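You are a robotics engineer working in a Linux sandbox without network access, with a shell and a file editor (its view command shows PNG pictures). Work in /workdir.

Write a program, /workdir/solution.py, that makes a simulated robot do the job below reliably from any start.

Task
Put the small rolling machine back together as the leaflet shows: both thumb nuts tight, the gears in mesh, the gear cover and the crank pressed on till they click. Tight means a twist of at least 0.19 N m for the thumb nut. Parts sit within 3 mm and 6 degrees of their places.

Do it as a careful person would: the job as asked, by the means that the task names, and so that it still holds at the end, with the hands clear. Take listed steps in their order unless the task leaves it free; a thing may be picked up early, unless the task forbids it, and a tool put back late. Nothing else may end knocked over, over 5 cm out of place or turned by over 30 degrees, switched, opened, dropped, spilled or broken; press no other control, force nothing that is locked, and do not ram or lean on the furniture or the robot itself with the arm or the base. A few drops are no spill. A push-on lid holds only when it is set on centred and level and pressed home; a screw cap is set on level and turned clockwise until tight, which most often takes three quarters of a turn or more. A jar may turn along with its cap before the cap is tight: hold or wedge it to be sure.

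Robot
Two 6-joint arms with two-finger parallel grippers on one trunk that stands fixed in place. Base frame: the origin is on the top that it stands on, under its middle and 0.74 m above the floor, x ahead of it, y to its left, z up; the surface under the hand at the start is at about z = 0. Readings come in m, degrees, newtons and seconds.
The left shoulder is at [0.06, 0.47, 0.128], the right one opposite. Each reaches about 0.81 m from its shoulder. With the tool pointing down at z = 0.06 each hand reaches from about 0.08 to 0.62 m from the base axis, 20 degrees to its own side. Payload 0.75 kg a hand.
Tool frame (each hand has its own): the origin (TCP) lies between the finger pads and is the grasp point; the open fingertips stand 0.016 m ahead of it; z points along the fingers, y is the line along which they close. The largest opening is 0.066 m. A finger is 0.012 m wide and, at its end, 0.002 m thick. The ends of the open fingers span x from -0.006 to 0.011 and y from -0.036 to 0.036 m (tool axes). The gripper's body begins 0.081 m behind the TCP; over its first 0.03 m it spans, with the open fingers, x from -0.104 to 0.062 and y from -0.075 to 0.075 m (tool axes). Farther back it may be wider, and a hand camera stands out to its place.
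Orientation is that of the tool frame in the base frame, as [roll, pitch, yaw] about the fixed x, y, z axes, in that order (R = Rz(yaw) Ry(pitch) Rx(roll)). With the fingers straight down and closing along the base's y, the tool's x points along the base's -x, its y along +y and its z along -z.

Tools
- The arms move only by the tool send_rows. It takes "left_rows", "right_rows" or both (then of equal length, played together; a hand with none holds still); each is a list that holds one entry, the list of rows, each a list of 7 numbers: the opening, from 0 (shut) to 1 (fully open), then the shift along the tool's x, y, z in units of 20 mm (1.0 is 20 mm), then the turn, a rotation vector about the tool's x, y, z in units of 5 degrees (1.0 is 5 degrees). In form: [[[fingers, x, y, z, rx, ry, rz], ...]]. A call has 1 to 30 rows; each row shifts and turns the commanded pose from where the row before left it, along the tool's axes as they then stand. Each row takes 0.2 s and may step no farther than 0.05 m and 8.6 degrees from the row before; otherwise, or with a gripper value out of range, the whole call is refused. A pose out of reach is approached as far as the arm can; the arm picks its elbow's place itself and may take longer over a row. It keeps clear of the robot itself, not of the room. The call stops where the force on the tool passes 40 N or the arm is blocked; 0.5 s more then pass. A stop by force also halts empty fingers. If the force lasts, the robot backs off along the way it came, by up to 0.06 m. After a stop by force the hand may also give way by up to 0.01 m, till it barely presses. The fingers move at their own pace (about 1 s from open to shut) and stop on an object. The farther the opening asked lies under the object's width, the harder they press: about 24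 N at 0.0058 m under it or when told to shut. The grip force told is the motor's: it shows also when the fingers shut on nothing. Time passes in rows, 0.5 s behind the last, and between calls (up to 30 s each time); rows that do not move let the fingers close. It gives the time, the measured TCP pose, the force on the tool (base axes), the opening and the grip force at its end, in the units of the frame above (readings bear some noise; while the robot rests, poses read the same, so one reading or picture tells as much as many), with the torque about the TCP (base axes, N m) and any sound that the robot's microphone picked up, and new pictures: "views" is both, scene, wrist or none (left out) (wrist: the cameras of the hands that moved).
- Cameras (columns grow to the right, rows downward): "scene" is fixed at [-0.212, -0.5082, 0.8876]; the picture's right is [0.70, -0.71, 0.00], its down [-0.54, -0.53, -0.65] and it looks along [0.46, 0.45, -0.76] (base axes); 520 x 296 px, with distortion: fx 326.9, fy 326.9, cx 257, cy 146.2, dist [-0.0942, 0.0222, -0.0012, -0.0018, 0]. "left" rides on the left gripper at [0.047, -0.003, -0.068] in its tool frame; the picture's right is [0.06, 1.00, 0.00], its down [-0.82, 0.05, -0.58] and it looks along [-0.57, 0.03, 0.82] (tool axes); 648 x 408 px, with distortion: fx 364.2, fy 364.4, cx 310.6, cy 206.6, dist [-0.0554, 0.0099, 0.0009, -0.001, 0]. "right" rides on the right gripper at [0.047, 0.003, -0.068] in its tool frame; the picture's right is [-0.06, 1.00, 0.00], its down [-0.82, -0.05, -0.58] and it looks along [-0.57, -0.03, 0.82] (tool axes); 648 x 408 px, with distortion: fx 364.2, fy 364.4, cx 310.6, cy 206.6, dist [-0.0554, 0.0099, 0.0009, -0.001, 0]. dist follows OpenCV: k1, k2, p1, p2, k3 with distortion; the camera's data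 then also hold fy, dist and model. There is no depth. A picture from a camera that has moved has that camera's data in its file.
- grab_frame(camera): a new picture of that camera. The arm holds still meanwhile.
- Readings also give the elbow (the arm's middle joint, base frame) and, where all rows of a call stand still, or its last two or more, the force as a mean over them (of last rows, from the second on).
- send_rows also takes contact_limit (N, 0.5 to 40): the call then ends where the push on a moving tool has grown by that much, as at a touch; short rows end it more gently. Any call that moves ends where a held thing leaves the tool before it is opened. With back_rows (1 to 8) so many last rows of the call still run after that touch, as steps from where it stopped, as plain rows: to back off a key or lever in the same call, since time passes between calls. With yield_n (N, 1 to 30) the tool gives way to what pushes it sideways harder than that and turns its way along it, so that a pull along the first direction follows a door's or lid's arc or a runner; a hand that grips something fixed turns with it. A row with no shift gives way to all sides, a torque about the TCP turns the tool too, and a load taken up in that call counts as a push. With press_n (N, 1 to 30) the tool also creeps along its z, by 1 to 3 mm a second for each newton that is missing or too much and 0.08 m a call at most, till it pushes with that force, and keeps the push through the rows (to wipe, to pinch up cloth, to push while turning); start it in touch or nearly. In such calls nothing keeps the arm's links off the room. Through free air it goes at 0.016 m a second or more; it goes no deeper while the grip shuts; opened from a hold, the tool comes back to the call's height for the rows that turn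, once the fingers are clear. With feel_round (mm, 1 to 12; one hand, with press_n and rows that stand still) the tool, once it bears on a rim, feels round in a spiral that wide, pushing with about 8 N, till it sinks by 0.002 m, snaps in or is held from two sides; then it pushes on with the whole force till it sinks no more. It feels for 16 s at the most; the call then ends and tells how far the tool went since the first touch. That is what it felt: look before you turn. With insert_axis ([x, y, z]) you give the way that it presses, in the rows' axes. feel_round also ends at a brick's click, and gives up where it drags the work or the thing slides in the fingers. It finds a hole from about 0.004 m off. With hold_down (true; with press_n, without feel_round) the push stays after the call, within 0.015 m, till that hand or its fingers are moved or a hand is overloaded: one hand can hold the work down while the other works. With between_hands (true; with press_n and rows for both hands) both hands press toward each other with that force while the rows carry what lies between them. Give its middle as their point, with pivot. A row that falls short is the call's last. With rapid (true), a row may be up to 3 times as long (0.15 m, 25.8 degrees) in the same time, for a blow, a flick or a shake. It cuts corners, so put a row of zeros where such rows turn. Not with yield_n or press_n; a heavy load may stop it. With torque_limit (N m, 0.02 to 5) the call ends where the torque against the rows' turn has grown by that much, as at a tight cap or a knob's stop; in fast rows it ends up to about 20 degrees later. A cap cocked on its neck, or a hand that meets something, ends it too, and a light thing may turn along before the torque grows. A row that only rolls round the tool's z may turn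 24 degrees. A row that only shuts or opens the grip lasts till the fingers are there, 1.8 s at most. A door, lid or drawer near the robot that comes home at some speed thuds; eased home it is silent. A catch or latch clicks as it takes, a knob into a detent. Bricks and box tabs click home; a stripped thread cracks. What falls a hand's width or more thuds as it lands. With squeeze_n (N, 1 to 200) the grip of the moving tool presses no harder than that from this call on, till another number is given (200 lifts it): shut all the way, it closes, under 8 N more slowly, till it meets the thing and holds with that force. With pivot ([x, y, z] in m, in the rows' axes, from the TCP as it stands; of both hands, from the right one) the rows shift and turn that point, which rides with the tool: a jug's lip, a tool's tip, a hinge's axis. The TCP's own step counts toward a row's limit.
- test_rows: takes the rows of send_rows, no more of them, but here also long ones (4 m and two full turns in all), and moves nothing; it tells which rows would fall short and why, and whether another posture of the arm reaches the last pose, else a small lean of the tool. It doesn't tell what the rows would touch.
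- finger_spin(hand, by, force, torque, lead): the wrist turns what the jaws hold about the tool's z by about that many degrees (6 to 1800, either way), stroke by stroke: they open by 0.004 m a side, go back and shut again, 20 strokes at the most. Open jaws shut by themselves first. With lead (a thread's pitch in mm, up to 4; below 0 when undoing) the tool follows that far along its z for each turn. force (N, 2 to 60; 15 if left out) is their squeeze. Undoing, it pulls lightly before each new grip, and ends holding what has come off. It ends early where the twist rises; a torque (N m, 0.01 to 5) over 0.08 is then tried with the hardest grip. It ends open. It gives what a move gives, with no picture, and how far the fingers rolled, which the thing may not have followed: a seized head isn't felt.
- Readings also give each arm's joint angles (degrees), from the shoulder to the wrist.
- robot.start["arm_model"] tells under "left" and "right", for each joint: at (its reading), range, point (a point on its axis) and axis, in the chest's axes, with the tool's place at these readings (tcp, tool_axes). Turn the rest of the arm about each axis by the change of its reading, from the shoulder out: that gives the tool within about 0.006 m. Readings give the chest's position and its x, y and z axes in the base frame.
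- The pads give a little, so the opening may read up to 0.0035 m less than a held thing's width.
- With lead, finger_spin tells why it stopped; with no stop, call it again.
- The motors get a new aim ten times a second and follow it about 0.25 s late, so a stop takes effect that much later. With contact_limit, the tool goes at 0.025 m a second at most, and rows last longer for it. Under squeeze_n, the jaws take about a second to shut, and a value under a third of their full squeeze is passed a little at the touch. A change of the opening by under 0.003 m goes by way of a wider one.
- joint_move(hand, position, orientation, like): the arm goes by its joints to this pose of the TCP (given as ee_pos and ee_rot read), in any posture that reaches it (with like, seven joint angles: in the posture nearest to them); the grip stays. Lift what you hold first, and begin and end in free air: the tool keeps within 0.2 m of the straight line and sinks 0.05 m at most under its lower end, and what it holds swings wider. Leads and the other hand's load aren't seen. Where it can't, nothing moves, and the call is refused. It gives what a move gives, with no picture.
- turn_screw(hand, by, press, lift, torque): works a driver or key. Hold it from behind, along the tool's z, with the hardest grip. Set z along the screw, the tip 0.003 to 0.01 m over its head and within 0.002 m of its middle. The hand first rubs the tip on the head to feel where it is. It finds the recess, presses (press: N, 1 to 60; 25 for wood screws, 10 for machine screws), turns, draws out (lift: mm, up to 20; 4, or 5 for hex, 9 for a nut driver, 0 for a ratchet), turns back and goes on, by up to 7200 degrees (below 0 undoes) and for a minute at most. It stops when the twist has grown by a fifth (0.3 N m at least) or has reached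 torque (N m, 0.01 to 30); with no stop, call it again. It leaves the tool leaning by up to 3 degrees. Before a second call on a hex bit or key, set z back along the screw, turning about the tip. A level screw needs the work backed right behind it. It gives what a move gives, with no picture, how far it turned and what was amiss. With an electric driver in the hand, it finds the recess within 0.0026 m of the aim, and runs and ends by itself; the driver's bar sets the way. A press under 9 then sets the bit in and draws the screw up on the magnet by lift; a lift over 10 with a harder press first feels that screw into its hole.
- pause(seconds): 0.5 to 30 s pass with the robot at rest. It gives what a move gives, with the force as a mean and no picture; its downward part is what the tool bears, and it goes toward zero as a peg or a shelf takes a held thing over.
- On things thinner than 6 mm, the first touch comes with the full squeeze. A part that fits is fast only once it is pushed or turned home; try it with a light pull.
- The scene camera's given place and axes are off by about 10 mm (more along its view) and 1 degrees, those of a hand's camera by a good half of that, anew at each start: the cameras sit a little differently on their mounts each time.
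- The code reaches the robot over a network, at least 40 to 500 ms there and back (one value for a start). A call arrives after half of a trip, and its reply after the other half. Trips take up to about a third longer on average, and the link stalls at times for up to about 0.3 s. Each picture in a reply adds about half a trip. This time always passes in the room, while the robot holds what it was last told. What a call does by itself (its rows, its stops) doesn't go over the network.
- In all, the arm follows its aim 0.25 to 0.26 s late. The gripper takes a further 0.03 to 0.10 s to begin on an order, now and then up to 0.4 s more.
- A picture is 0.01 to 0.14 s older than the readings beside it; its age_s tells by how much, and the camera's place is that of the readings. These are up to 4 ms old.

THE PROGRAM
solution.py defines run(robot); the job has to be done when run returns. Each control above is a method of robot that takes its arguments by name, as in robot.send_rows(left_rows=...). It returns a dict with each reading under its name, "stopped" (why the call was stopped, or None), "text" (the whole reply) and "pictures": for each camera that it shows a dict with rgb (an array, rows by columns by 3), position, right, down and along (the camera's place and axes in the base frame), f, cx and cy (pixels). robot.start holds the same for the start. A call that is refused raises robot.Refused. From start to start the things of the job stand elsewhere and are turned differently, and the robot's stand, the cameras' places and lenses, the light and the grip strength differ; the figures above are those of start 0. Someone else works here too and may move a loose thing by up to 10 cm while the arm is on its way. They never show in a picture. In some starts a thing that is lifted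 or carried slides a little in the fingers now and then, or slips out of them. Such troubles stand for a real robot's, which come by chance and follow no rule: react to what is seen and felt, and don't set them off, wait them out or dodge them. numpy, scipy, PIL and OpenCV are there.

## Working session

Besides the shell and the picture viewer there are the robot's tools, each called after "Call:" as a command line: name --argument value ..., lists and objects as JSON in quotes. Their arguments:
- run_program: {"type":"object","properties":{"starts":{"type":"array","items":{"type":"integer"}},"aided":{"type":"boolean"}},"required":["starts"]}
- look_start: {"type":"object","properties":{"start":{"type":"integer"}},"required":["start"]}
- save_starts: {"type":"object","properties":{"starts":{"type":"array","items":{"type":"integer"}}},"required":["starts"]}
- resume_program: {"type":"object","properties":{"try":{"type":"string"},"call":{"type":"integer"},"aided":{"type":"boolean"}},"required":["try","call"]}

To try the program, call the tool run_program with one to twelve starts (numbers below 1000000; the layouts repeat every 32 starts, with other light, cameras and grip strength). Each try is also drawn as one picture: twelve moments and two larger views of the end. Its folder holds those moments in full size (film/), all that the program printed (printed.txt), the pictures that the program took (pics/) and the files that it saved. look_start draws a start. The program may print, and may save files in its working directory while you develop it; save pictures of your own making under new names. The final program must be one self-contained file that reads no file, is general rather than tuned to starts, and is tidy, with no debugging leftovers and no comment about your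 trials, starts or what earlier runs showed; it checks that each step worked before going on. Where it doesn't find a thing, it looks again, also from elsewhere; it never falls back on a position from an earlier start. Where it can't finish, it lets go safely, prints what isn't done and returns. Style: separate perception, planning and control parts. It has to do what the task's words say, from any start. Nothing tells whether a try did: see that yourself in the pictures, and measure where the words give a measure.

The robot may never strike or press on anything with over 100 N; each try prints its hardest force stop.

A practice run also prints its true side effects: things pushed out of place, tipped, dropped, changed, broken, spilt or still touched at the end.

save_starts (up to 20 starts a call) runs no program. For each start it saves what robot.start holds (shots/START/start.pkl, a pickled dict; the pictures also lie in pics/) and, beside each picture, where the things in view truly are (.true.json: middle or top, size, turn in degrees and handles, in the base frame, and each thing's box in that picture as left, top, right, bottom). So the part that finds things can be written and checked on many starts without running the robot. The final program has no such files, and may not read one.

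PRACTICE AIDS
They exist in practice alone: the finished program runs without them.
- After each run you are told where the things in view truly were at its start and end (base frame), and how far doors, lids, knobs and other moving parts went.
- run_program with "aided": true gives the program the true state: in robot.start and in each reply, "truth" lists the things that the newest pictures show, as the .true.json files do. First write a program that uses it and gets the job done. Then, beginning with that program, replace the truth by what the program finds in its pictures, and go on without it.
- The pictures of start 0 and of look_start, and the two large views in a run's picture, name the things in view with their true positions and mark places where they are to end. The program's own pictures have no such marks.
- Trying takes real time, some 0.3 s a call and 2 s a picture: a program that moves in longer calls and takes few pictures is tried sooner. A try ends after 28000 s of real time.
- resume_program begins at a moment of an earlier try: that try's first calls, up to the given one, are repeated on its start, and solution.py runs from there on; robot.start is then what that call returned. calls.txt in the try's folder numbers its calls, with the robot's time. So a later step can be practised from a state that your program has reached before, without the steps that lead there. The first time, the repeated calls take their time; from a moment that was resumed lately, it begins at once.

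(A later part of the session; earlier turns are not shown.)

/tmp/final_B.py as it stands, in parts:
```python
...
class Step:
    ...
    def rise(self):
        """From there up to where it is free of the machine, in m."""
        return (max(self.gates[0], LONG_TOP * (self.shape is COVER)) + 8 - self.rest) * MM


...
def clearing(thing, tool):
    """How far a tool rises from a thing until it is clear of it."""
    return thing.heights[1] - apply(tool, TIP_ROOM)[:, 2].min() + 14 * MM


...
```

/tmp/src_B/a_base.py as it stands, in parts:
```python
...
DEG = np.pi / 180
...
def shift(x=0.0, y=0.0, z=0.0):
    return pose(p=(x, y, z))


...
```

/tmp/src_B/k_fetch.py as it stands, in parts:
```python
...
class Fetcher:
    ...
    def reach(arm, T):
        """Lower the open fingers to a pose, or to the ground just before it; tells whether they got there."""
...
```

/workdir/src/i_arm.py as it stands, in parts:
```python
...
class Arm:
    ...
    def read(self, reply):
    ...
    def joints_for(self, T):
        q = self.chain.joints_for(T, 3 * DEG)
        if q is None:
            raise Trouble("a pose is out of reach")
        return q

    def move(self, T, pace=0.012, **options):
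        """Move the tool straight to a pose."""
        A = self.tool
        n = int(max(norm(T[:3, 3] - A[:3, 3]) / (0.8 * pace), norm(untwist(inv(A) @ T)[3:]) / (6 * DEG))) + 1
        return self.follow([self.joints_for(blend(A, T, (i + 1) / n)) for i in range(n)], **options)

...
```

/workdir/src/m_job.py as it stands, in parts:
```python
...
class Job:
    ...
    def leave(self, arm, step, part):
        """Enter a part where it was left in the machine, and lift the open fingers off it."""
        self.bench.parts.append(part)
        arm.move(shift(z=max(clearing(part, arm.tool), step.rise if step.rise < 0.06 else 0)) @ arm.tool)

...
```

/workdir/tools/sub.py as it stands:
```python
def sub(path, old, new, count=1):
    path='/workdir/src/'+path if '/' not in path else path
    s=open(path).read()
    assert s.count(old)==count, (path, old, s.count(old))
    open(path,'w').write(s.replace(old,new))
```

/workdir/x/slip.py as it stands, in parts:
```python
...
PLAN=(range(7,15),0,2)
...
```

```bash
cd /workdir; sed -n 1225,1310p solution.py; grep -n "def move" -A28 src/i_arm.py; grep -n "def joints_for" -A14 src/i_arm.py; grep -n "def clearing" -A12 src/*.py
```

```text
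        alike = silhouette(picture, [thing for thing in known if thing.shape in (shape, MAST, FOOT)])
        mask = picture.colours["blue" if shape is WIPER else "black"] & (cv2.dilate(alike, np.ones((7, 7))) == 0)
        for z in (0.035, 0.06, 0.085, 0.108):
            hit, shown = picture.look_up(mask, grid + z * Z)
            hits, seen = hits + hit, seen + shown
    return hits / seen


def standing(pictures, shape, near, known):
    """Poses in which a wiper or a tube may stand on end within 0.2 m of a place."""
    if shape in (WIPER, TUBE):
        grid = sheet_of(*near[:2, None] + np.arange(-80, 81) * 2.5 * MM)
        columns = cv2.blur(column_map(pictures, shape, grid, known), (2, 2))
        for _ in range(2):
            place = grid.reshape(-1, 3)[columns.argmax()]
            if columns.max() > 0.2:
                yield from (upright(place, yaw) for yaw in np.arange(0, shape.period or 1, 30 * DEG))
            columns *= norm(grid - place) > 18 * MM


def turned(thing):
    """Poses in which a thing rests at the same place, but another way up or round."""
    centre, heading = thing.shape.skin.mean(0), yaw_to(thing.pose[:, 2])
    for rest in resting(thing.shape):
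        for yaw in np.arange(0, 2 * np.pi if lean_of(rest) > DEG else thing.shape.period or 1, 30 * DEG):
            T = upright((0, 0, 0), heading + yaw) @ rest
            yield pose(p=(apply(thing.pose, centre) - apply(T, centre)) * [1, 1, 0]) @ T


def resting_fits(picture, shape, guesses, known):
    """Fits of a thing that rests level, on the table or on a known thing, at about these poses."""
    things = [on_top(Thing(shape, T), Z, known) for T in guesses]
    return [locate(picture, shape, thing.pose, rest_spread(shape, thing.pose, 5, 2, 1.5, 10), known)
            for thing in things if thing]


def hunches(picture, shape, known):
    """Fits of what in a picture may be a lost thing, which can lie any way up."""
    overhead, eye = Overhead(picture), picture.pose[:3, 3]
    fits = [fit for rest in resting(shape)
            for fit in sightings(overhead, shape, rest, lambda thing: loose_spread(thing, eye), known, 0.4)]
    ends = resting_fits(picture, shape, standing([picture], shape, overhead.grid.mean((0, 1)), known), known)
    return fits + [fit for fit in ends if fit.support > 0.4 and is_new(Thing(shape, fit.pose), known)]


def identify(pictures, thing, known):
    """(support, pose) of what fits all the pictures best, at about the place of a hunch."""
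    shape, known = thing.shape, [other for other in known if other.distance(thing.middle) < 0.3]
    slack = spread_about(shape.bounds.mean(0), 0.7, 0.7, 0.7, 0.7, 0.7, 0.7)

    def confirm(fit):
        chain = [fit]
        for picture in pictures * 2:
            spread = np.linalg.cholesky(4 * chain[-1].spread @ chain[-1].spread.T + slack @ slack.T)
            chain.append(locate(picture, shape, chain[-1].pose, spread, known))
        seen = [fit for fit in chain[-len(pictures):] if fit.count > 15]
        found = Thing(shape, chain[-1].pose)
        if len(seen) < 2 or not is_new(found, known) or not is_borne(found, known) \
                or sum(has_its_tint(picture, found) for picture in pictures) < len(seen) / 2:
            return -np.inf, 0, fit.pose
        return sum(fit.evidence for fit in seen), np.mean([fit.support for fit in seen]), seen[-1].pose

    def best_of(fits, most):
        return [confirm(fit) for fit in sorted(fits, key=lambda fit: -fit.evidence)[:most]]

    results = [(-np.inf, 0, thing.pose)]
    for picture in pictures:
        results += best_of([fit for fit in hunches(picture, shape, known)
                            if norm(Thing(shape, fit.pose).middle - thing.middle) < 0.03 + shape.size / 2], 3)
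    guesses = list(turned(Thing(shape, max(results, key=lambda result: result[0])[2])))
    guesses += standing(pictures, shape, thing.middle, known)
    for picture in pictures:
        results += best_of(resting_fits(picture, shape, guesses, known), 3)
    return max(results, key=lambda result: result[0])[1:]


def rack_guesses(pictures, racked):
    """Likely poses of the rack, from where blue wipers and black tubes stand."""
    cell, margin = 3 * MM, 30
    grid = sheet_of(np.arange(-0.1, 0.65, cell), np.arange(-0.3, 0.7, cell))
    columns = {shape: np.pad(cv2.dilate(column_map(pictures, shape, grid), np.ones((3, 3))), margin)
               for shape in (WIPER, TUBE)}
    guesses = []
    for yaw in np.arange(0, 360, 2) * DEG:
        total = 0
        for shape, place in racked:
139:    def move(self, T, pace=0.012, **options):
140-        """Move the tool straight to a pose."""
141-        A = self.tool
142-        n = int(max(norm(T[:3, 3] - A[:3, 3]) / (0.8 * pace), norm(untwist(inv(A) @ T)[3:]) / (6 * DEG))) + 1
143-        return self.follow([self.joints_for(blend(A, T, (i + 1) / n)) for i in range(n)], **options)
144-
145-    def settle(self, T, across=0.9 * MM, up=1.0 * MM, turn=0.6 * DEG, point=(0, 0, 0), tries=6, free=True):
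146-        """Repeat a move until a point of the tool is near enough; the demand eases with each try."""
147-        for n in range(tries):
148-            miss, ease = apply(T, point) - apply(self.tool, point), 1 + 0.12 * n
149-            near = norm(miss[:2]) < across * ease and abs(miss[2]) < up * ease
150-            if near and norm(untwist(inv(T) @ self.tool)[3:]) < turn * ease or self.bears and miss[2] < 0:
151-                break
152-            self.follow([self.joints_for(T)], free)
153-
154-    def set_fingers(self, opening, **options):
155-        self.grip = float(np.clip(opening / FULL_OPENING, 0, 1))
156-        self.send([self.aim] * 2, **options)
157-
158-    def let_go(self):
159-        """Open the fingers a little; gives the load as it was left."""
160-        part, self.load = self.held, None
161-        self.set_fingers(self.opening + RELEASE)
162-        return part
163-
164-    def see_load(self, picture, others=(), fresh=False):
165-        """Find how the load sits in the fingers now."""
166-        shape, place = self.load.shape, self.load.pose
167-        axis = place[:3, 2 if abs(place[1, 2]) < 0.7 else 0]
133:    def joints_for(self, T):
134-        q = self.chain.joints_for(T, 3 * DEG)
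135-        if q is None:
136-            raise Trouble("a pose is out of reach")
137-        return q
138-
139-    def move(self, T, pace=0.012, **options):
140-        """Move the tool straight to a pose."""
141-        A = self.tool
142-        n = int(max(norm(T[:3, 3] - A[:3, 3]) / (0.8 * pace), norm(untwist(inv(A) @ T)[3:]) / (6 * DEG))) + 1
143-        return self.follow([self.joints_for(blend(A, T, (i + 1) / n)) for i in range(n)], **options)
144-
145-    def settle(self, T, across=0.9 * MM, up=1.0 * MM, turn=0.6 * DEG, point=(0, 0, 0), tries=6, free=True):
146-        """Repeat a move until a point of the tool is near enough; the demand eases with each try."""
147-        for n in range(tries):
src/h_grasp.py:40:def clearing(thing, tool):
src/h_grasp.py-41-    """How far a tool rises from a thing until it is clear of it."""
src/h_grasp.py-42-    return thing.heights[1] - apply(tool, TIP_ROOM)[:, 2].min() + 14 * MM
src/h_grasp.py-43-
src/h_grasp.py-44-
src/h_grasp.py-45-def way_up(tool):
src/h_grasp.py-46-    """The steepest way along which the fingers slide off what they hold."""
src/h_grasp.py-47-    return unit(Z - tool[2, 1] * tool[:3, 1])
src/h_grasp.py-48-
src/h_grasp.py-49-
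src/h_grasp.py-50-def attitude_cost(tool):
src/h_grasp.py-51-    """A cost for a tool that does not point straight down, or does not close level."""
src/h_grasp.py-52-    tilt, slope = np.pi - lean_of(tool), np.pi / 2 - arc(abs(tool[2, 1]))
```

```bash
cd /workdir; grep -n "slip168" -B14 -A12 runs/061_start1/printed.txt | cut -c1-330; echo; grep -n "slip33" -B3 -A22 runs/061_start30/printed.txt | cut -c1-330; ls runs/061_start30 runs/061_start1 | grep -v pics | head -60; sed -n 150,308p src/j_crew.py
```

```text
runs/061_start1:
calls.txt
film
film.png
log.txt
printed.txt
shots.pkl
solution.py
state_101.gz
state_1129.gz
state_132.gz
state_182.gz
state_250.gz
state_295.gz
state_339.gz
state_392.gz
state_426.gz
state_478.gz
state_627.gz
state_71.gz
state_772.gz
state_841.gz
state_900.gz

runs/061_start30:
calls.txt
film
film.png
log.txt
printed.txt
shots.pkl
solution.py
state_131.gz
state_166.gz
state_65.gz
state_99.gz
                self.sees_machine()
        finally:
            bench.floor = 0.0
        say("FOUND machine", six(machine.pose))  #dev

    def sees_machine(self):
        """Correct the machine's pose by looks from afar, an empty hand first; tells whether one shows it there."""
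        middle = self.bench.machine.middle
        first = self.nearest(middle)
        for arm, bearing in itertools.product((first, self.other(first)), (0, 1.2, -1.2)):
            if not arm.load:
                arm.set_fingers(FULL_OPENING)
            picture = self.look(arm, middle, 0.3, bearing, 0.5)
            if picture and see_machine(self.bench, picture, [arm.held] if arm.load else []):
                return True
        return False


def table_cells():
    """Points all over the part of the table that the arms can work on."""
    cells = sheet_of(np.arange(-0.08, 0.56, 0.015), np.arange(-0.42, 0.7, 0.015)).reshape(-1, 3)
    return cells[norm(np.abs(cells) - [0.06, 0.47, 0]) > 0.11]


class Survey:
    """The first look round: calibrates both arms, finds the parts and maps the table."""

    VIEWS = (0.3, 0, 0.2), (0.3, 1.4, 0.5), (0.3, -1.4, 0.5), (0.3, 3.1, 0.4), (0.3, 0, 0.55), (0.27, 0, 0)

    def __init__(self, crew):
        self.crew, self.bench = crew, crew.bench
        self.pictures = {arm: [] for arm in crew.arms}

    def run(self):
        crew = self.crew
        for arm in (crew.right, crew.left):
            arm.draw_in()
        crew.park(crew.right)
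        for arm in crew.arms:
            self.find_mount(arm)
        self.calibrate(crew.left, HOUSING, np.array([0.24, 0.12, 0]))
        plate = self.find_landmark(crew.left, PLATE, np.array([0.34, -0.04, 0]), rough=False)
        self.align(plate, self.calibrate(crew.right, PLATE, plate[:3, 3]))
        self.take_stock()

    @staticmethod
    def find_mount(arm):
        shots = []
        for opening in (0.03, 0.008, FULL_OPENING):
            arm.set_fingers(opening)
            arm.picture()
            shots.append((Picture(arm.reply["pictures"][arm.side]), arm.opening))
        arm.mount = fit_mount(shots, arm.mount)

    def find_landmark(self, arm, shape, near, rough):
        """The pose of a large thing, looked for round a likely place."""
        cells, found = table_cells(), []

        def spread_of(thing):
            return rest_spread(shape, thing.pose, *((4, 10, 3) if rough else (2.5,)))

        def take_in(picture):
            found.extend(sightings(Overhead(picture), shape, laid_out(shape), spread_of, least=0.75))

        self.crew.sweep(Coverage(cells, np.exp(-norm(cells - near) / 0.06), [arm]), take_in, lambda _: found, 12)
        if not found:
            raise Trouble("the %s was not found" % shape.name)
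        return flat(found[0].pose) @ laid_out(shape)

    def calibrate(self, arm, shape, near):
        """Learn an arm's errors from views all round one thing; gives that thing's pose."""
        mount = arm.mount
        for attempt in range(3):
            arm.mount, arm.chain.offsets, arm.chain.sag = mount, np.zeros(6), np.zeros(3)
            calibration = Calibration(arm.chain, mount, self.find_landmark(arm, shape, near, rough=True))
            pictures = []
            for distance, bearing, slant in self.VIEWS:
                landmark = Thing(shape, calibration.landmark())
                picture = self.crew.look(arm, landmark.middle * [1, 1, 0.6], distance + 0.03 * (shape is PLATE),
                                         bearing + 0.6 * attempt, slant)
                if picture and calibration.take_in(picture, shape):
                    arm.mount = calibration.mount()
                    pictures.append(picture)
            if calibration.agreeing >= 5 - (attempt > 0):
                self.pictures[arm] = pictures
                say("calibrated", arm.side, len(pictures), calibration.x[:9] / DEG, np.round(calibration.misses, 0))  #dev
                return calibration.landmark()
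        raise Trouble("the %s arm could not be calibrated" % arm.side)

    def align(self, by_left, by_right):
        """Correct both waists so that the arms agree on where one thing lies."""
        left, right = (np.cross(Z, T[:3, 3] - arm.chain.shoulder)[:2]
                       for arm, T in zip(self.crew.arms, (by_left, by_right)))
        turns = np.linalg.solve(np.c_[left, -right], (by_right - by_left)[:2, 3])
        say("align", turns / DEG, "yaw left", wrap(yaw_of(by_left) + turns[0] - yaw_of(by_right) - turns[1], np.pi) / DEG)  #dev
        if np.abs(turns).max() < 4.5 * DEG:
            for arm, turn in zip(self.crew.arms, turns):
                arm.chain.offsets = arm.chain.offsets - arm.chain.sign * turn * np.eye(6)[0]

    def take_stock(self):
        crew, bench = self.crew, self.bench
        search, pictures = Search(), []
        cells = table_cells()
        left_side = cells[(cells[:, 1] > 0.1) & (cells[:, 1] < 0.58) & (cells[:, 0] > 0.05)]
        cells = np.vstack([cells, left_side[::2] + 0.08 * Z])
        coverage = Coverage(cells, np.ones(len(cells)), crew.arms)

        def take_in(picture):
            search.add(picture)
            pictures.append(picture)

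        for arm, earlier in self.pictures.items():
            for picture in earlier:
                picture.pose = arm.chain.true_pose(picture.joints) @ arm.mount
                take_in(picture)
                coverage.add(picture, bench.things())
        crew.sweep(coverage, take_in, lambda gain: gain < 0.02 and not search.missing(), 24)
        found = search.found()
        if HOUSING in search.missing():
            raise Trouble("the housing was not found")
        bench.machine = next(thing for thing in found if thing.shape is HOUSING)
        bench.parts = [thing for thing in found if thing.shape is not HOUSING]
        bench.fixtures += [Thing(REST, shift(z=-PLATE_REST) @ part.pose) for part in found if part.shape is PLATE]
        for _ in range(4):
            if find_rack(crew, pictures, RACKED):
                break
            crew.sweep(coverage, take_in, lambda _: False, 3)
        else:
            raise Trouble("the rack was not found")
        for picture in pictures:
            bench.table.add(picture, bench.things())
        bench.read_map()
        bench.floor = 0.0


def find_rack(crew, pictures, racked):
    """Find the rack by the parts in it and enter both; tells whether that worked."""
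    bench = crew.bench
    for guess in rack_guesses(pictures, racked):
        things = [Thing(shape, guess @ pose(p=np.array(place) * MM)) for shape, place in racked]
        picture = crew.look(crew.left, apply(guess, 0.08 * Z), 0.32, slant=0.35)
        pictures += [picture] if picture else []
        seen = []
        for thing, (_, place) in zip(things, racked):
            others = [other for other in things if other is not thing] + [Thing(RACK, guess)]
            views = sorted(pictures, key=lambda view: -view.shows(thing.skin).mean())[:3]
            fit = max((locate(view, thing.shape, thing.pose, rest_spread(thing.shape, thing.pose, 5, 1), others)
                       for view in views), key=lambda fit: fit.support * min(fit.count, 80))
            if fit.support > 0.6:
                thing.pose = upright([*fit.pose[:2, 3], thing.pose[2, 3]], yaw_of(guess))
                seen.append((np.array(place[:2]) * MM, fit.pose[:2, 3]))
        say("rack", six(guess), len(seen))  #dev
        if len(seen) >= max(len(racked) - 1, 1):
            bench.rack = Thing(RACK, level_fit(*map(np.array, zip(*seen))) if len(seen) > 2 else guess)
            for thing in things:
                thing.pose = upright(thing.pose[:3, 3], yaw_of(bench.rack.pose))
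            bench.parts += things
            return True
    return False
```

```bash
cd /workdir; grep -n "slip168" -B14 -A12 runs/061_start1/log.txt | cut -c1-330; echo; grep -n "slip33" -B3 -A16 runs/061_start30/log.txt | cut -c1-330; sed -n 1,150p src/j_crew.py; grep -n "def sheet_of" -A6 src/*.py; grep -n "def column_map" -A14 src/e_scan.py; grep -n "^def norm\|^norm" -A3 src/a_base.py
```

```text
522-897    trk 174 see_machine machine12 0.68 516 [-1.3 -1.2 -0.6  0.1  0.3 -0.1]
523-897 CHECK brass gear 0.87 [-0.16 -1.03  0.53  0.5   0.16 -0.11] 119
524-897 NOTE landed [-0.16 -0.78  0.1   0.5   0.74 -0.11]
525-900    trk 175 see_machine machine12 0.78 456 [-1.1  0.3 -0.7  0.1  0.3  0.1]
526-900 CHECK brass gear 0.90 [-0.33 -0.87  0.36  0.45  0.41  0.03] 107
527-900 STATE step 13 gear cover clock 1731 wall 2352 cpu 169
528-900 plans gear cover ['inf', '2.4']
529-904    loc 176 sees gear cover 0.99 128 [ 0.   1.3 -0.3 -0.1 -0.  -0.1]
530-907    loc 177 sees gear cover 0.98 128 [ 0.2  0.3  0.1 -0.  -0.1 -0.2]
531-913 pick right gear cover tilt -12 lean 0 [ 0.28 -0.21  0.09 -0.04 -0.04 -0.4 ] open 0.0408 27.3 [-0.8 -0.4  2.8]
532-915    trk 178 see_load gear cover 0.91 107 [-0.5  0.1  0.3  0.2  0.2 -0.4]
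533-915 inspection [ 35.36 -35.36   0.  ] 0 cost 1.86
534-917    trk 179 see_load gear cover 0.86 107 [ 0.1  0.  -0.2  0.   0.2  0. ]
535-917    trk 179 see_machine machine13 0.75 95 [ 2.   0.3 -0.2  0.2 -0.1 -0.2]
536:922 NOTE slip168
537-923 NOTE setback Trouble('a pose is out of reach') @ joints_for:2101 < move:2108 < move:3329 < leave:3082 < after_slip:3089 < set_in:3073 < seat:3049
538-923 plans gear cover ['0.7', '3.0']
539-926 retook aim [-0.34 -0.26 -0.23  0.05  0.71 -0.06] [-0.13 -0.34  0.   -0.15  0.34 -0.  ]
540-928    loc 180 sees gear cover 0.38 126 [ 0.1  7.8 -1.4  0.  -0.1 -2. ]
541-930    loc 181 sees gear cover 0.52 128 [ 1.4 11.5 -0.4 -0.  -0.1 -2.2]
542-933    loc 182 sees gear cover 0.13 113 [ 1.7 -1.6  1.1  0.  -0.   0.6]
543-933 plans gear cover ['1.1', '3.1']
544-936    loc 183 sees gear cover 0.48 128 [-1.6 -1.5 -1.9 -0.1  0.1  0. ]
545-938    loc 184 sees gear cover 0.54 128 [11.9  2.  -2.5 -0.   0.  -0.1]
546-941    loc 185 sees gear cover 0.3 122 [ 2.2 -4.1  1.3  0.1 -0.   0.2]
547-941 plans gear cover ['2.8', '3.1']
548-944    loc 186 sees gear cover 0.44 128 [-1.8 -3.6 -3.7 -0.  -0.  -0. ]

90-142 inspection [35.36 35.21 25.  ] 0 cost 1.92
91-144    trk 48 see_load blue wiper 0.85 94 [ 0.   0.1 -0.1 -0.   0.  -0.1]
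92-144    trk 48 see_machine machine2 0.91 121 [-1.5  2.5 -0.2  0.2  0.1 -0.3]
93:148 NOTE slip33
94-153 retook aim [-0.3  -0.2   0.24  0.43 -0.21 -0.54] [-0.07 -0.23  0.3   0.05 -0.23 -0.05]
95-154    trk 49 see_machine machine2 0.84 190 [ 1.2 -2.5  0.8 -0.3 -0.1  0.3]
96-154 CHECK blue wiper 0.34 [-1.92 -0.59 -1.13  1.   -3.4   5.04] 44
97-156    trk 50 see_machine machine2 0.73 131 [-1.   2.   0.2  0.3  0.2 -0.4]
98-156 CHECK blue wiper 0.47 [  0.9   -0.64 -10.73   2.73   1.83   0.23] 113
99-158    trk 51 see_machine machine2 0.88 180 [ 0.5 -2.2  1.1 -0.3 -0.   0.2]
100-158 CHECK blue wiper 0.44 [ 1.15  0.75 11.36 -1.6  -1.31 -1.26] 102
101-160    trk 52 see_machine machine2 0.83 207 [-1.6  2.9 -1.3  0.3  0.2 -0.1]
102-160 CHECK blue wiper 0.38 [-0.35 -0.09  3.32 -1.15  1.92  2.69] 122
103-160 NOTE gone False
104-160 DROPPED blue wiper [152.97 151.52  92.47]
105-166 sweep left 0.641
106-166 RESULT failed at 2 ValueError('operands could not be broadcast together with shapes (4,1) (161,161) (4,1) ') @ standing:1242 < identify:1295 < examine:2257 < look_for:2288 < find_again:2686 < seat:3054 < do:3038 < do:3287 < assemble:3020 < run:3015 < run:3296
107-166 STATE failed clock 341 wall 352 cpu 39
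108-167 END clock 353 wall 359 cpu 39 MB 399


# ---------------------------------------------------------------------------
# Control: both arms at the bench, moving about and looking
# ---------------------------------------------------------------------------

class Crew:
    """The two arms, of which one works at a time while the other stands aside."""

    def __init__(self, robot):
        self.left, self.right = self.arms = Arm(robot, "left"), Arm(robot, "right")
        self.bench = Bench([arm.chain.shoulder for arm in self.arms])
        self.active = None

    def other(self, arm):
        return self.right if arm is self.left else self.left

    def nearest(self, point):
        """The arm with an empty hand that is nearest to a point."""
        return min(self.arms, key=lambda arm: norm(arm.chain.shoulder - point) + 9 * bool(arm.load))

    @staticmethod
    def parked(arm):
        return arm.joints_for(tool_frame([0.32, 0.43 * arm.chain.sign, 0.28], -0.15 * arm.chain.sign))

    def space(self, arm, *skip, hand=None):
        """The room that an arm has once the other one stands aside: as it is, or with this bare hand."""
        other = self.other(arm)
        aside = arm_points(other.chain, self.parked(other) if self.active is other else other.q)
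        return Space(arm.chain, np.vstack([self.bench.points(*skip), aside]), self.bench.wall, self.bench.floor,
                     hand or hand_shape(round(arm.opening / MM)), None if hand else arm.load)

    def go(self, arm, q):
        if self.active is self.other(arm):
            self.park(self.active)
        self.active = arm
        for _ in range(4):
            space = self.space(arm)
            route = space.route(arm.q, q, 14 * MM) or space.route(arm.q, q, 5 * MM)
            if route is None:
                if space.gap(arm.q) > 8 * MM or not space.is_free_above(arm.q, 0.06):
                    break
                say("NOTE lift", space.gap(arm.q) / MM)  #dev
                arm.move(shift(z=0.06) @ arm.tool)
            elif arm.follow(route):
                say("go stopped", arm.reply["stopped"])  #dev
                arm.move(shift(z=0.02) @ arm.tool)
            else:
                if not arm.aim_known and not arm.load and space.gap(q) > 15 * MM:
                    before = arm.q  #dev
                    arm.take_aim(q + arm.bias(q) - arm.drift)
                    say("retook aim", (before - q) / DEG, (arm.q - q) / DEG)  #dev
                return
        raise Trouble("there is no free way for the %s arm" % arm.side)

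    def gets_to(self, arm, T):
        """Bring the tool to a pose; tells whether there was a way."""
        try:
            self.go(arm, arm.joints_for(T))
        except Trouble:
            say("NOTE", short_trace())  #dev
            return False
        return True

    def park(self, arm):
        self.go(arm, self.parked(arm))
        self.active = None

    def look(self, arm, target, distance, bearing=0.0, slant=0.3, screens=()):
        """A picture of a target; None if the arm has no view of it."""
        q = plan_view(self.space(arm), screens, arm.mount, target, distance, bearing, slant)
        if q is None:
            return None
        self.go(arm, q)
        return arm.picture()

    def sweep(self, coverage, take_in, enough, most):
        """Take the views of a coverage in turn until enough has been seen, or so many were taken."""
        while most and coverage.views:
            gain, arm, q = coverage.next_view(self.active)
            if enough(gain):
                return
            if self.space(arm).gap(q) > 18 * MM:
                self.go(arm, q)
                picture = arm.picture()
                take_in(picture)
                coverage.add(picture, self.bench.things())
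                say("sweep", arm.side, "%.3f" % gain)  #dev
                most -= 1

    def examine(self, hunch, known):
        """(support, thing) from close looks at what may be a lost thing."""
        arm, distance, pictures = self.nearest(hunch.middle), 0.16 + 0.9 * hunch.shape.size, []
        screens = [thing for thing in known if thing.distance(hunch.middle) < 0.15]
        for bearing, slant in ((0, 0.15), (1.3, 0.6), (-1.3, 0.6), (np.pi, 0.5), (0, 0.6)):
            if len(pictures) < 3:
                picture = self.look(arm, hunch.middle, distance, bearing, slant, screens) \
                    or self.look(self.other(arm), hunch.middle, distance, bearing, slant, screens)
                pictures += [picture] if picture else []
        support, T = identify(pictures, hunch, known)
        say("EXAMINED", hunch.shape.name, len(pictures), "%.2f" % support, six(hunch.pose), six(T))  #dev
        return support, settled(Thing(hunch.shape, T))

    def look_for(self, shape, places, known, pictures=(), most=40):
        """Search the table for a thing; the longer that takes, the less is asked.

        The places are where it last was, and where it has since been thought to be but was not.
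        """
        cells, table, leads, examined = table_cells(), self.bench.table, [], []

        def doubt(thing):
            strange = table.read(table.strange, thing.skin[None]).mean()
            return min(2 * strange, 1) + any(norm(thing.middle - place) < 0.025 for place in places[1:])

        def take_in(picture):
            for fit in hunches(picture, shape, known):
                hunch = Thing(shape, fit.pose)
                leads.append((fit.support - 0.2 * doubt(hunch), hunch))

        for picture in pictures:
            take_in(picture)
        for arm in self.arms:
            if not arm.load:
                arm.set_fingers(FULL_OPENING)
            arm.picture()
        chances = sum(np.exp(-norm((cells - place)[:, :2]) / 0.09) for place in (places[0], places[-1]))
        coverage = Coverage(cells, chances, self.arms)
        for n in range(most):
            support, hunch = max(leads, key=lambda lead: lead[0], default=(0, None))
            if support > max(0.7 - 0.04 * n, 0.4) and len(examined) <= 1 + n // 2:
                support, thing = self.examine(hunch, known)
                examined.append((support - 0.15 * doubt(thing), thing))
                leads[:] = [lead for lead in leads if norm(lead[1].middle - hunch.middle) > 0.025]
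            else:
                self.sweep(coverage, take_in, lambda _: False, 1)
            support, thing = max(examined, key=lambda result: result[0], default=(0, None))
            if support > max(0.71 - 0.012 * n, 0.52):
                return thing
        raise Trouble("the %s is lost" % shape.name)

    def find_machine(self):
        """The machine was not seen: look at its place from a safe height, and search the table if it is not there."""
        bench, machine = self.bench, self.bench.machine
        bench.floor = bench.FOG
        try:
            if not self.sees_machine():
                found = flat(self.look_for(machine.shape, [machine.middle], bench.things(machine)).pose)
                # Its two ends look much alike, and a push does not turn it end for end.
                machine.pose = found @ pose(rot(np.pi * Z * (found[:3, 0] @ machine.pose[:3, 0] < 0)))
                self.sees_machine()
src/e_scan.py:7:def sheet_of(xs, ys):
src/e_scan.py-8-    """A grid of points on the table."""
src/e_scan.py-9-    return np.stack(np.meshgrid(xs, ys, [0.0], indexing="ij"), -1)[:, :, 0]
src/e_scan.py-10-
src/e_scan.py-11-
src/e_scan.py-12-class Overhead:
src/e_scan.py-13-    """A picture's edges as they would lie on level planes, to slide outlines over."""
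210:def column_map(pictures, shape, grid, known=()):
211-    """For each cell of a grid, how much of the column over it has the colour of a wiper or a tube."""
212-    hits, seen = 0, 3
213-    for picture in pictures:
214-        alike = silhouette(picture, [thing for thing in known if thing.shape in (shape, MAST, FOOT)])
215-        mask = picture.colours["blue" if shape is WIPER else "black"] & (cv2.dilate(alike, np.ones((7, 7))) == 0)
216-        for z in (0.035, 0.06, 0.085, 0.108):
217-            hit, shown = picture.look_up(mask, grid + z * Z)
218-            hits, seen = hits + hit, seen + shown
219-    return hits / seen
220-
221-
222-def standing(pictures, shape, near, known):
223-    """Poses in which a wiper or a tube may stand on end within 0.2 m of a place."""
224-    if shape in (WIPER, TUBE):
70:def norm(v):
71-    return np.linalg.norm(v, axis=-1)
72-
73-
```

```bash
cd /workdir; cat src/k_fetch.py; sed -n 60,132p src/i_arm.py; sed -n 164,192p src/i_arm.py
```

```text
# ---------------------------------------------------------------------------
# Control: fetching parts
# ---------------------------------------------------------------------------

class Fetcher:
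    """Brings a part into the hand of an arm that can take it to its goal."""

    RELAY_COST = 1.5

    def __init__(self, crew):
        self.crew, self.bench = crew, crew.bench
        self.source, self.places, self.tried = None, [], {arm: [] for arm in crew.arms}

    def fetch(self, shape, goal, twins_goal):
        """Gives the arm that then holds the part."""
        doubts = misses = 0
        for _ in range(24):
            if not any(part.shape is shape for part in self.bench.parts):
                self.find_again(shape, self.bench.machine.middle)
            parts = [part for part in self.bench.parts if part.shape is shape]
            cost, arm, part, relay = self.choose(parts, goal, twins_goal)
            if cost == np.inf:
                if not (doubts and any(self.shove(part) for part in parts)):
                    doubts += 1
                if doubts == 3:
                    raise Trouble("no arm can bring the %s to its place" % shape.name)
                for part in parts:
                    self.sight(self.crew.nearest(part.middle), part)
            elif not self.sight(arm, part):
                continue
            elif not self.take(arm, part, relay or goal):
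                misses += 1
                if misses % 4 == 0 and self.shove(part):
                    self.sight(self.crew.active, part)
            elif relay:
                self.put_down(arm, relay)
            else:
                return arm
        raise Trouble("the %s could not be picked up" % shape.name)

    def choose(self, parts, goal, twins_goal):
        """(cost, arm, part, relay) for the part that suits the goal best, with an eye to where its twin has to go."""
        plans = []
        for part in parts:
            cost, arm, relay = self.plan(part, goal)
            if twins_goal and is_tall(part.shape):
                cost += sum(min(self.plan(twin, twins_goal)[0], 50) for twin in parts if twin is not part)
            plans.append((cost, arm, part, relay))
        return min(plans, key=lambda plan: plan[0])

    def planner(self, arm, part):
        return GripPlanner(self.crew.space(arm, part), part.shape, self.tried[arm])

    def berth_of(self, part):
        """Where a part waits; it has to rise until it is off whatever goes through it."""
        points, lowest = self.bench.machine.skin, part.heights[0]
        through = points[part.distance(points * [1, 1, 0] + part.middle * Z) < 0, 2]
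        least = (36 if part.shape is TUBE else 30) * MM
        return Berth(part.pose, max(through.max(initial=0) + 8 * MM - lowest, least))

    def plan(self, part, goal):
        """(cost, arm, relay): who takes the part, and where it is laid down for a new grip, if it must be."""
        arms, source = self.crew.arms, self.berth_of(part)
        planners = [self.planner(arm, part) for arm in arms]
        plans = [(planner.plan(source, goal)[0], arm, None) for planner, arm in zip(planners, arms)]
        if min(plan[0] for plan in plans) > self.RELAY_COST + 1.5 + 3 * is_tall(part.shape):
            cost, giver, relay = plan_relay(planners, source, goal, self.bench.table.room(self.bench.things(part)))
            plans.append((cost + self.RELAY_COST, arms[giver], relay))
        say("plans", part.shape.name, ["%.1f" % plan[0] for plan in plans])  #dev
        return min(plans, key=lambda plan: plan[0])

    def sees(self, picture, part, spread):
        """Correct a part's pose by a picture; gives how well it shows the part there."""
        near = self.bench.near(part)
        fit = locate(picture, part.shape, part.pose, spread, near)
        seen = Thing(part.shape, fit.pose)
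        if fit.count < 16 or not is_new(seen, [twin for twin in near if twin.shape is part.shape]) \
                or fit.support < 0.75 and not has_its_tint(picture, seen):
            return 0
        if part.shape in (BUSH, NUT, GEAR, WIPER) and part.heights[0] < 3 * MM and part.heights[1] < 0.04:
            # The width of so small a thing tells less of its distance than the table does.
            sight = seen.middle - picture.pose[:3, 3]
            fit.pose[:3, 3] += 0.65 * (part.middle - seen.middle)[2] * sight / sight[2]
        if fit.support > 0.5:
            part.pose = fit.pose
        return fit.support

    def sight(self, arm, part):
        """Look at a part from near by; if it is not there, search for it and tell so."""
        shape, pictures, stands = part.shape, [], lean_of(part.pose) < 10 * DEG
        target = apply(part.pose, [0, 0, shape.bounds[1, 2] - 5 * MM]) if stands else part.middle
        farther = 0.03 * (shape is PLATE) if stands else 0.7 * shape.size
        lean = 1.5 if is_tall(shape) and stands else 0.3
        arm.set_fingers(FULL_OPENING)
        for distance, bearing, across in ((0.15, 0, 5), (0.2, 1, 9), (0.2, -1, 9)):
            bearing += len(self.tried[arm])
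            picture = self.crew.look(arm, target, distance + farther, bearing, 0.4, self.bench.near(part))
            if picture:
                if self.sees(picture, part, rest_spread(shape, part.pose, across, 1.5, lean, 0.8 * across)) > 0.5:
                    return True
                pictures.append(picture)
        if pictures:
            say("MISSING", shape.name)  #dev
            self.bench.parts.remove(part)
            self.find_again(shape, part.middle, pictures)
        return not pictures

    def take(self, arm, part, goal):
        """Pick a part up; tells whether the arm then holds it."""
        self.source = self.berth_of(part)
        _, grip = self.planner(arm, part).plan(self.source, goal)
        if grip is None:
            return False
        part.pose = part.pose @ grip.symmetry
        self.tried[arm].append(part.pose @ grip.tool)
        if not self.close_on(arm, part, grip):
            return False
        T = part.pose @ grip.tool
        astray = untwist(inv(arm.tool) @ T) * [1, 0, 1, 0, 1, part.shape is CRANK]
        arm.load, arm.pinch = Thing(part.shape, twist(astray) @ inv(grip.tool)), grip.pinch
        self.bench.parts.remove(part)
        arm.move(pose(p=self.source.rise * way_up(T)) @ arm.tool)
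        arm.see_load(arm.picture(), fresh=True)
        self.places = []
        return True

    def close_on(self, arm, part, grip):
        """Go to a grip and shut the fingers; tells whether the part is between them."""
        shape, width, T = part.shape, grip.pinch.width * MM, part.pose @ grip.tool
        above = pose(p=max(clearing(part, T), 0.025) * way_up(T))
        arm.set_fingers(width + SPARE)
        if not self.crew.gets_to(arm, above @ T):
            return False
        wanted = 0.5 if attitude_cost(T) < 0.6 else 0.2
        if self.sees(arm.picture(), part, rest_spread(shape, part.pose, 1.4, 0.8, 0.3)) < wanted:
            return False
        T = part.pose @ over_ground(grip.tool, part)
        if self.reach(arm, T):
            arm.set_fingers(0)
        say("pick", arm.side, shape.name, "tilt %.0f" % (np.arcsin(T[2, 0]) / DEG), "lean %.0f" % (lean_of(part.pose) / DEG), six(inv(T) @ arm.tool), "open", arm.opening, arm.reply[arm.side + "_grasp_force"], arm.force)  #dev
        if not -3.5 * MM < arm.opening - width < 2.5 * MM:
            arm.set_fingers(width + SPARE)
            arm.move(above @ T)
            arm.aim_known = False
            return False
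        return True

    @staticmethod
    def reach(arm, T):
        """Lower the open fingers to a pose, or to the ground just before it; tells whether they got there."""
        near = pose(p=6 * MM * way_up(T)) @ T
        stopped = arm.move(near)
        arm.settle(near, 2 * MM, 2 * MM, DEG, PAD, 2)
        drift = arm.drift
        stopped = stopped or arm.move(T)
        arm.settle(T, 1.1 * MM, 0.9 * MM, 0.8 * DEG, PAD)
        short = (apply(arm.tool, PAD) - apply(T, PAD))[2]
        if arm.bears and short < 3.5 * MM:
            say("NOTE ground", short / MM, arm.force)  #dev
            T, arm.drift = shift(z=short + 1.8 * MM) @ T, drift
            arm.move(T, free=False)
            arm.settle(T, 1.1 * MM, 0.9 * MM, 0.8 * DEG, PAD, 2)
        return not stopped and norm(apply(arm.tool, PAD) - apply(T, PAD)) < 3.5 * MM

    def shove(self, part):
        """Push a fallen part to where there is more room round it; tells whether there was a way to."""
        if is_tall(part.shape) and lean_of(part.pose) < 10 * DEG:
            return False
        crew, room = self.crew, self.bench.table.room(self.bench.things(part))
        plans = [(*plan_shove(crew.space(arm, part, hand=hand_shape(0)), part, room), arm) for arm in crew.arms]
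        _, first, way, arm = min(plans, key=lambda plan: plan[0])
        if first is None:
            return False
        above = shift(z=max(clearing(part, first), 0.025))
        arm.set_fingers(0)
        if not crew.gets_to(arm, above @ first):
            return False
        if self.reach(arm, first):
            start = arm.tool
            for T in (pose(p=t * way) @ start for t in (0.25, 0.5, 0.75, 1)):
                if arm.move(T, pace=0.004, free=False) or norm((T - arm.tool)[:3, 3]) > 8 * MM:
                    break
            way = (arm.tool - start)[:3, 3] * [1, 1, 0]
            say("NOTE shoved", arm.side, part.shape.name, way / MM, arm.force)  #dev
            part.pose = pose(p=way - 7 * MM * unit(way)) @ part.pose
            arm.move(pose(p=2 * MM * Z - 5 * MM * unit(way)) @ arm.tool, free=False)
        arm.move(above @ arm.tool)
        return True

    def put_down(self, arm, berth):
        """Set the load on a berth, or else on the table wherever that can be done, and enter it there."""
        shape, space = arm.load.shape, self.crew.space(arm, hand=hand_on(arm.pinch))
        room = self.bench.table.room(self.bench.things())
        rests = resting(shape)[::-1 if is_tall(shape) and shape is not TUBE else 1]
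        farness = partial(softness, arm.chain)
        others = (other for rest in rests for berths in table_berths(room, shape, rest, farness) for other in berths)
        for berth in itertools.chain([berth], others):
            for _, place in place_options(space, shape, inv(arm.load.pose), berth)[:1]:
                return self.set_on(arm, place, berth.rise)
        raise Trouble("there is no place for the %s" % shape.name)

    def set_on(self, arm, place, rise):
        self.crew.go(arm, arm.joints_for(shift(z=rise) @ place @ inv(arm.load.pose)))
        arm.see_load(arm.picture())
        T = place @ inv(arm.load.pose)
        arm.move(shift(z=rise) @ T)
        arm.settle(shift(z=rise) @ T, point=arm.load.pose[:3, 3], up=3 * MM, tries=3)
        arm.move(shift(z=4 * MM) @ T)
        arm.settle(shift(z=4 * MM) @ T, MM, 1.5 * MM, point=arm.load.pose[:3, 3], tries=3)
        arm.move(shift(z=-MM) @ T, pace=0.003, free=False)
        part = settled(arm.let_go(), 10 * DEG)
        self.bench.parts.append(part)
        say("put", arm.side, part.shape.name, "tilt %.0f" % (np.arcsin(T[2, 0]) / DEG), "lean %.0f" % (lean_of(part.pose) / DEG), part.middle / MM)  #dev
        arm.move(shift(z=max(clearing(part, arm.tool), 0.025)) @ arm.tool)

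    def find_again(self, shape, near, pictures=()):
        """Look for a part that has been moved or dropped, and enter it."""
        self.places.append(near)
        self.bench.parts.append(self.crew.look_for(shape, self.places, self.bench.things(), pictures))
        say("FOUND", shape.name, self.bench.parts[-1].middle / MM, "lean %.0f" % (lean_of(self.bench.parts[-1].pose) / DEG))  #dev
        prior = [0, -0.68 - 0.5 * upper - 0.4 * hand, -0.47 - 0.7 * upper + 0.6 * hand, 0, 0.2 * upper - hand, 0]
        return np.array(prior) * DEG + self.drift

    def take_aim(self, aim):
        """Give the arm an aim outright, so that the rows go on from a known one; tells whether it took it."""
        T = self.chain.forward(aim)
        angles = Rotation.from_matrix(T[:3, :3]).as_euler("xyz", degrees=True)
        try:
            self.read(self.robot.joint_move(hand=self.side, position=T[:3, 3].tolist(), orientation=angles.tolist(),
                                            like=list(self.reply[self.side + "_joint angles"])))
        except self.robot.Refused:
            return False
        self.aim, self.aim_known, self.drift = aim, True, np.zeros(6)
        return True

    def draw_in(self):
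        """Take a first aim, a little up and with the elbow well bent."""
        here = self.chain.forward(self.q)
        for back in (0.0, 0.03, 0.06, 0.09, 0.12):
            inward = unit((self.chain.shoulder - here[:3, 3]) * [1, 1, 0])
            aim = self.chain.inverse(pose(p=0.025 * Z + back * inward) @ here)
            if aim is not None and aim[2] > 45 * DEG and self.take_aim(aim):
                return

    def rows_along(self, aims, pace):
        rows, last = [], self.aim
        for q in aims:
            n = 1
            while True:
                poses = [self.chain.forward(last + (q - last) * i / n) for i in range(n + 1)]
                steps = np.array([untwist(inv(A) @ B) for A, B in zip(poses, poses[1:])])
                excess = max(norm(steps[:, :3]).max() / pace, norm(steps[:, 3:]).max() / (8.3 * DEG))
                if excess <= 1:
                    break
                n = max(n + 1, int(n * excess))
            for i, step in enumerate(steps):
                row = np.r_[self.grip, step[:3] / 0.02, step[3:] / (5 * DEG)]
                rows.append((row.tolist(), last + (q - last) * (i + 1) / n))
            last = q
        return rows

    def send(self, aims, pace=0.04, **options):
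        """Send the joints through these aims; tells why the arm stopped, if it did."""
        rows = self.rows_along(aims, pace)
        for first in range(0, len(rows), 30):
            batch = rows[first:first + 30]
            self.read(self.robot.send_rows(**{self.side + "_rows": [[row for row, _ in batch]]}, **options))
            stopped = self.reply["stopped"] or ("out of reach" if "out of reach" in self.reply["text"] else None)
            self.aim, self.aim_known = (self.q, False) if stopped else (batch[-1][1], self.aim_known)
            for sound in re.findall(r"\b(?:snap|click|pop)\b", self.reply["text"]):
                self.latched = sound != "pop"
            if self.load and (self.opening < 0.4 * self.pinch.width * MM or "left the tool" in (stopped or "")):
                part, self.load = self.held, None
                raise Dropped(part)
            if stopped:
                return stopped
        return None

    def follow(self, path, free=True, **options):
        """Go through joint readings, with the aim ahead of each joint by its friction."""
        aims, last, sense = [], self.q, np.zeros(6)
        for q in path:
            moves = np.abs(q - last) > self.STILL
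            sense = np.where(moves, np.sign(q - last), sense)
            aims.append(q + self.bias(q) + sense * self.PLAY)
            last = np.where(moves, q, last)
        stopped = self.send(aims + aims[-1:], **options)
        if free and not stopped:
            lead = self.aim - self.q - self.bias(self.q)
            expected = np.where(sense != 0, sense * self.PLAY, np.clip(lead, -self.PLAY, self.PLAY))
            self.drift = np.clip(self.drift + 0.55 * (lead - expected), -2.5 * DEG, 2.5 * DEG)
        return stopped

    def see_load(self, picture, others=(), fresh=False):
        """Find how the load sits in the fingers now."""
        shape, place = self.load.shape, self.load.pose
        axis = place[:3, 2 if abs(place[1, 2]) < 0.7 else 0]
        closing = unit(Y - axis[1] * axis)
        pinch = inv(place) @ pose(np.c_[np.cross(closing, axis), closing, axis], PAD)
        turn = 3 if shape in (GEAR, CRANK) else 0.5
        if shape is WIPER:
            picture.uncover(apply(self.held.pose, shape.corners[shape.corners[:, 2] > 0]))
        swing = 0.2 if end_on(shape, apply(inv(place), self.mount[:3, 3])) > 0.25 else 1
        tight = (1, 0.3, 1, 0.4, 0.7 * swing, turn) if fresh else (0.4, 0.1, 0.5, 0.1, 0.2 * swing, turn / 3)
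        fit = track(picture, shape, self.tool @ place, spread_about(pinch, *tight),
                    spread_about(pinch, 2, 0.3, 3, 0.4, 3 * swing, turn), others)
        if fit.support > 0.45:
            self.load.pose = inv(self.tool) @ fit.pose
        return fit.support > 0.45

    def picture(self):
        self.send([self.aim], views="wrist")
        picture = self.last_picture = Picture(self.reply["pictures"][self.side])
        picture.pose, picture.joints = self.tool @ self.mount, self.q
        picture.mask_fingers(self.mount, self.opening)
        return picture

    def preview(self, q):
        """The last picture's frame, moved to where the camera stands at these joints."""
        picture = copy.copy(self.last_picture)
        picture.pose = self.chain.true_pose(q) @ self.mount
        return picture
```

```bash
cd /workdir; cat > /tmp/ed.py <<'EOF'
exec(open('tools/sub.py').read())
sub('e_scan.py', "    hits, seen = 0, 3\n", "    hits, seen = np.zeros(grid.shape[:2]), 3\n")
sub('i_arm.py', '''    def settle(self, T, across''', '''    def rise(self, height):
        """Lift the tool by a height, or by as much of it as the arm can reach."""
        goals = (shift(z=height * share) @ self.tool for share in (1, 0.75, 0.5, 0.25))
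        self.move(next((T for T in goals if self.chain.joints_for(T, 3 * DEG) is not None), self.tool))

    def settle(self, T, across''')
sub('m_job.py', "arm.move(shift(z=max(clearing(part, arm.tool), step.rise if step.rise < 0.06 else 0)) @ arm.tool)", "arm.rise(max(clearing(part, arm.tool), step.rise if step.rise < 0.06 else 0))")
sub('k_fetch.py', "arm.move(shift(z=max(clearing(part, arm.tool), 0.025)) @ arm.tool)", "arm.rise(max(clearing(part, arm.tool), 0.025))")
EOF
python /tmp/ed.py; grep -n "column_map" src/*.py; grep -n "def look_up" -A12 src/d_vision.py; grep -n "def joints_for" -A22 src/a_base.py; grep -n "def load" -A16 x/pk.py; cat tools/build.py; grep -n "^RESUME\|RESUME=" x/*.py
```

```text
src/e_scan.py:210:def column_map(pictures, shape, grid, known=()):
src/e_scan.py:226:        columns = cv2.blur(column_map(pictures, shape, grid, known), (2, 2))
src/e_scan.py:294:    columns = {shape: np.pad(cv2.dilate(column_map(pictures, shape, grid), np.ones((3, 3))), margin)
96:    def look_up(self, mask, points):
97-        """For a sheet of points: 1 where they fall on a mask, and 1 where they are in view."""
98-        local = apply(inv(self.pose), points).astype(np.float32)
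99-        pixels, ahead = self.project(local), local[..., 2] > 0.5 * norm(local)
100-        return sample(np.float32(mask), pixels) * ahead, sample(self.free, pixels) * ahead
101-
102-    @lru_cache(6)
103-    def edge_map(self, blur):
104-        if blur:
105-            return cv2.GaussianBlur(self.edge_map(0), (0, 0), blur) * np.float32(np.hypot(1, blur / 1.5))
106-        tone = np.sqrt(self.light) * 255
107-        return edge_channels(cv2.Sobel(tone, -1, 1, 0) / 4, cv2.Sobel(tone, -1, 0, 1) / 4, self.free)
108-
191:    def joints_for(self, T, leeway=0.0):
192-        """The readings at which the tool truly has this pose; None if out of reach."""
193-        true = self.inverse(T)
194-        if true is None:
195-            return None
196-        q = true - self.slack(true - self.offsets)
197-        return q if np.all(q > self.LOW - leeway) and np.all(q < self.HIGH + leeway) else None
24:def load(path,robot=None):
25-    import gzip
26-    class U(pickle.Unpickler):
27-        def persistent_load(s,p): return SHAPES[p[1]] if p[0]=='shape' else globals()[p[1]] if p[0]=='class' else robot if p[0]=='robot' else STEPS[p[1]] if p[0]=='step' else PINCHES[SHAPES[p[1][0]]][p[1][1]] if p[0]=='pinch' else None
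28-    o=U(gzip.open(path,'rb')).load()
29-    if isinstance(o[0],Job):
30-        o[0].fetcher.tried={a:[] for a in o[0].crew.arms};o[0].fetcher.places=[]
31-        for a in o[0].crew.arms: a.__dict__.setdefault('latched',False)
32-    return o
import sys,glob
parts=[open(f).read() for f in sorted(glob.glob('/workdir/src/*.py'))]
s=''.join(parts)
if len(sys.argv)==1: s=''.join(l for l in s.splitlines(True) if not l.rstrip().endswith('#dev'))
for extra in sys.argv[1:]: s+='\n\n'+open(f'/workdir/x/{extra}.py').read()
compile(s,'solution.py','exec');open('/workdir/solution.py','w').write(s);print(len(s.splitlines()),'lines')
x/drop.py:42:RESUME=None
x/e10.py:14:RESUME=None
```

View /workdir/runs/061_start30/film.png

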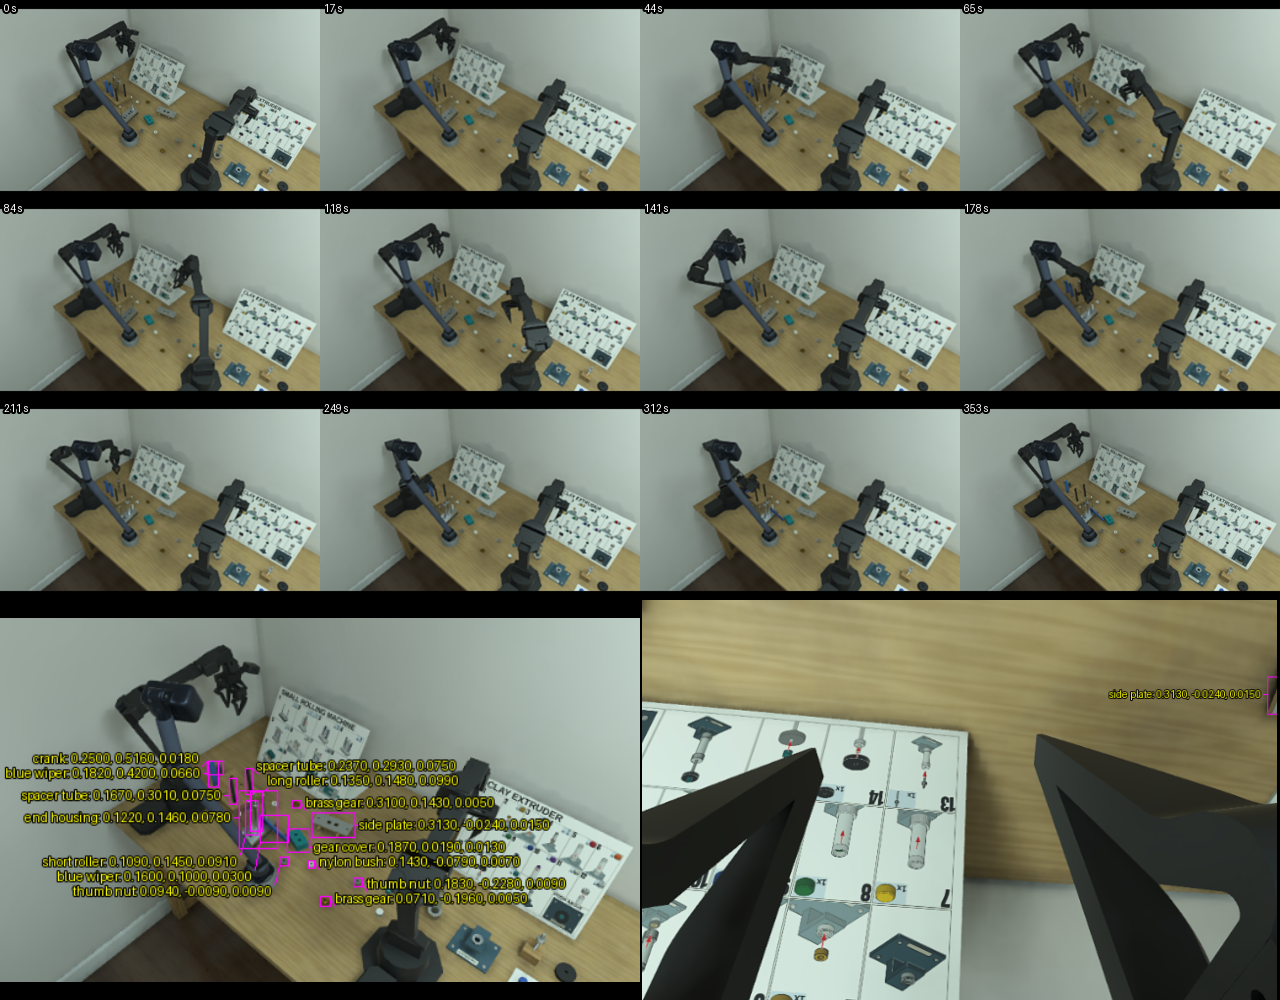

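```bash
cd /workdir; cat > x/res.py <<'EOF'
RESUME='/workdir/runs/061_start30/state_166.gz';PLAN=(range(7,15),0,2);STOP=4
EOF
python tools/build.py pk dev drop res
```

```text
3313 lines
```

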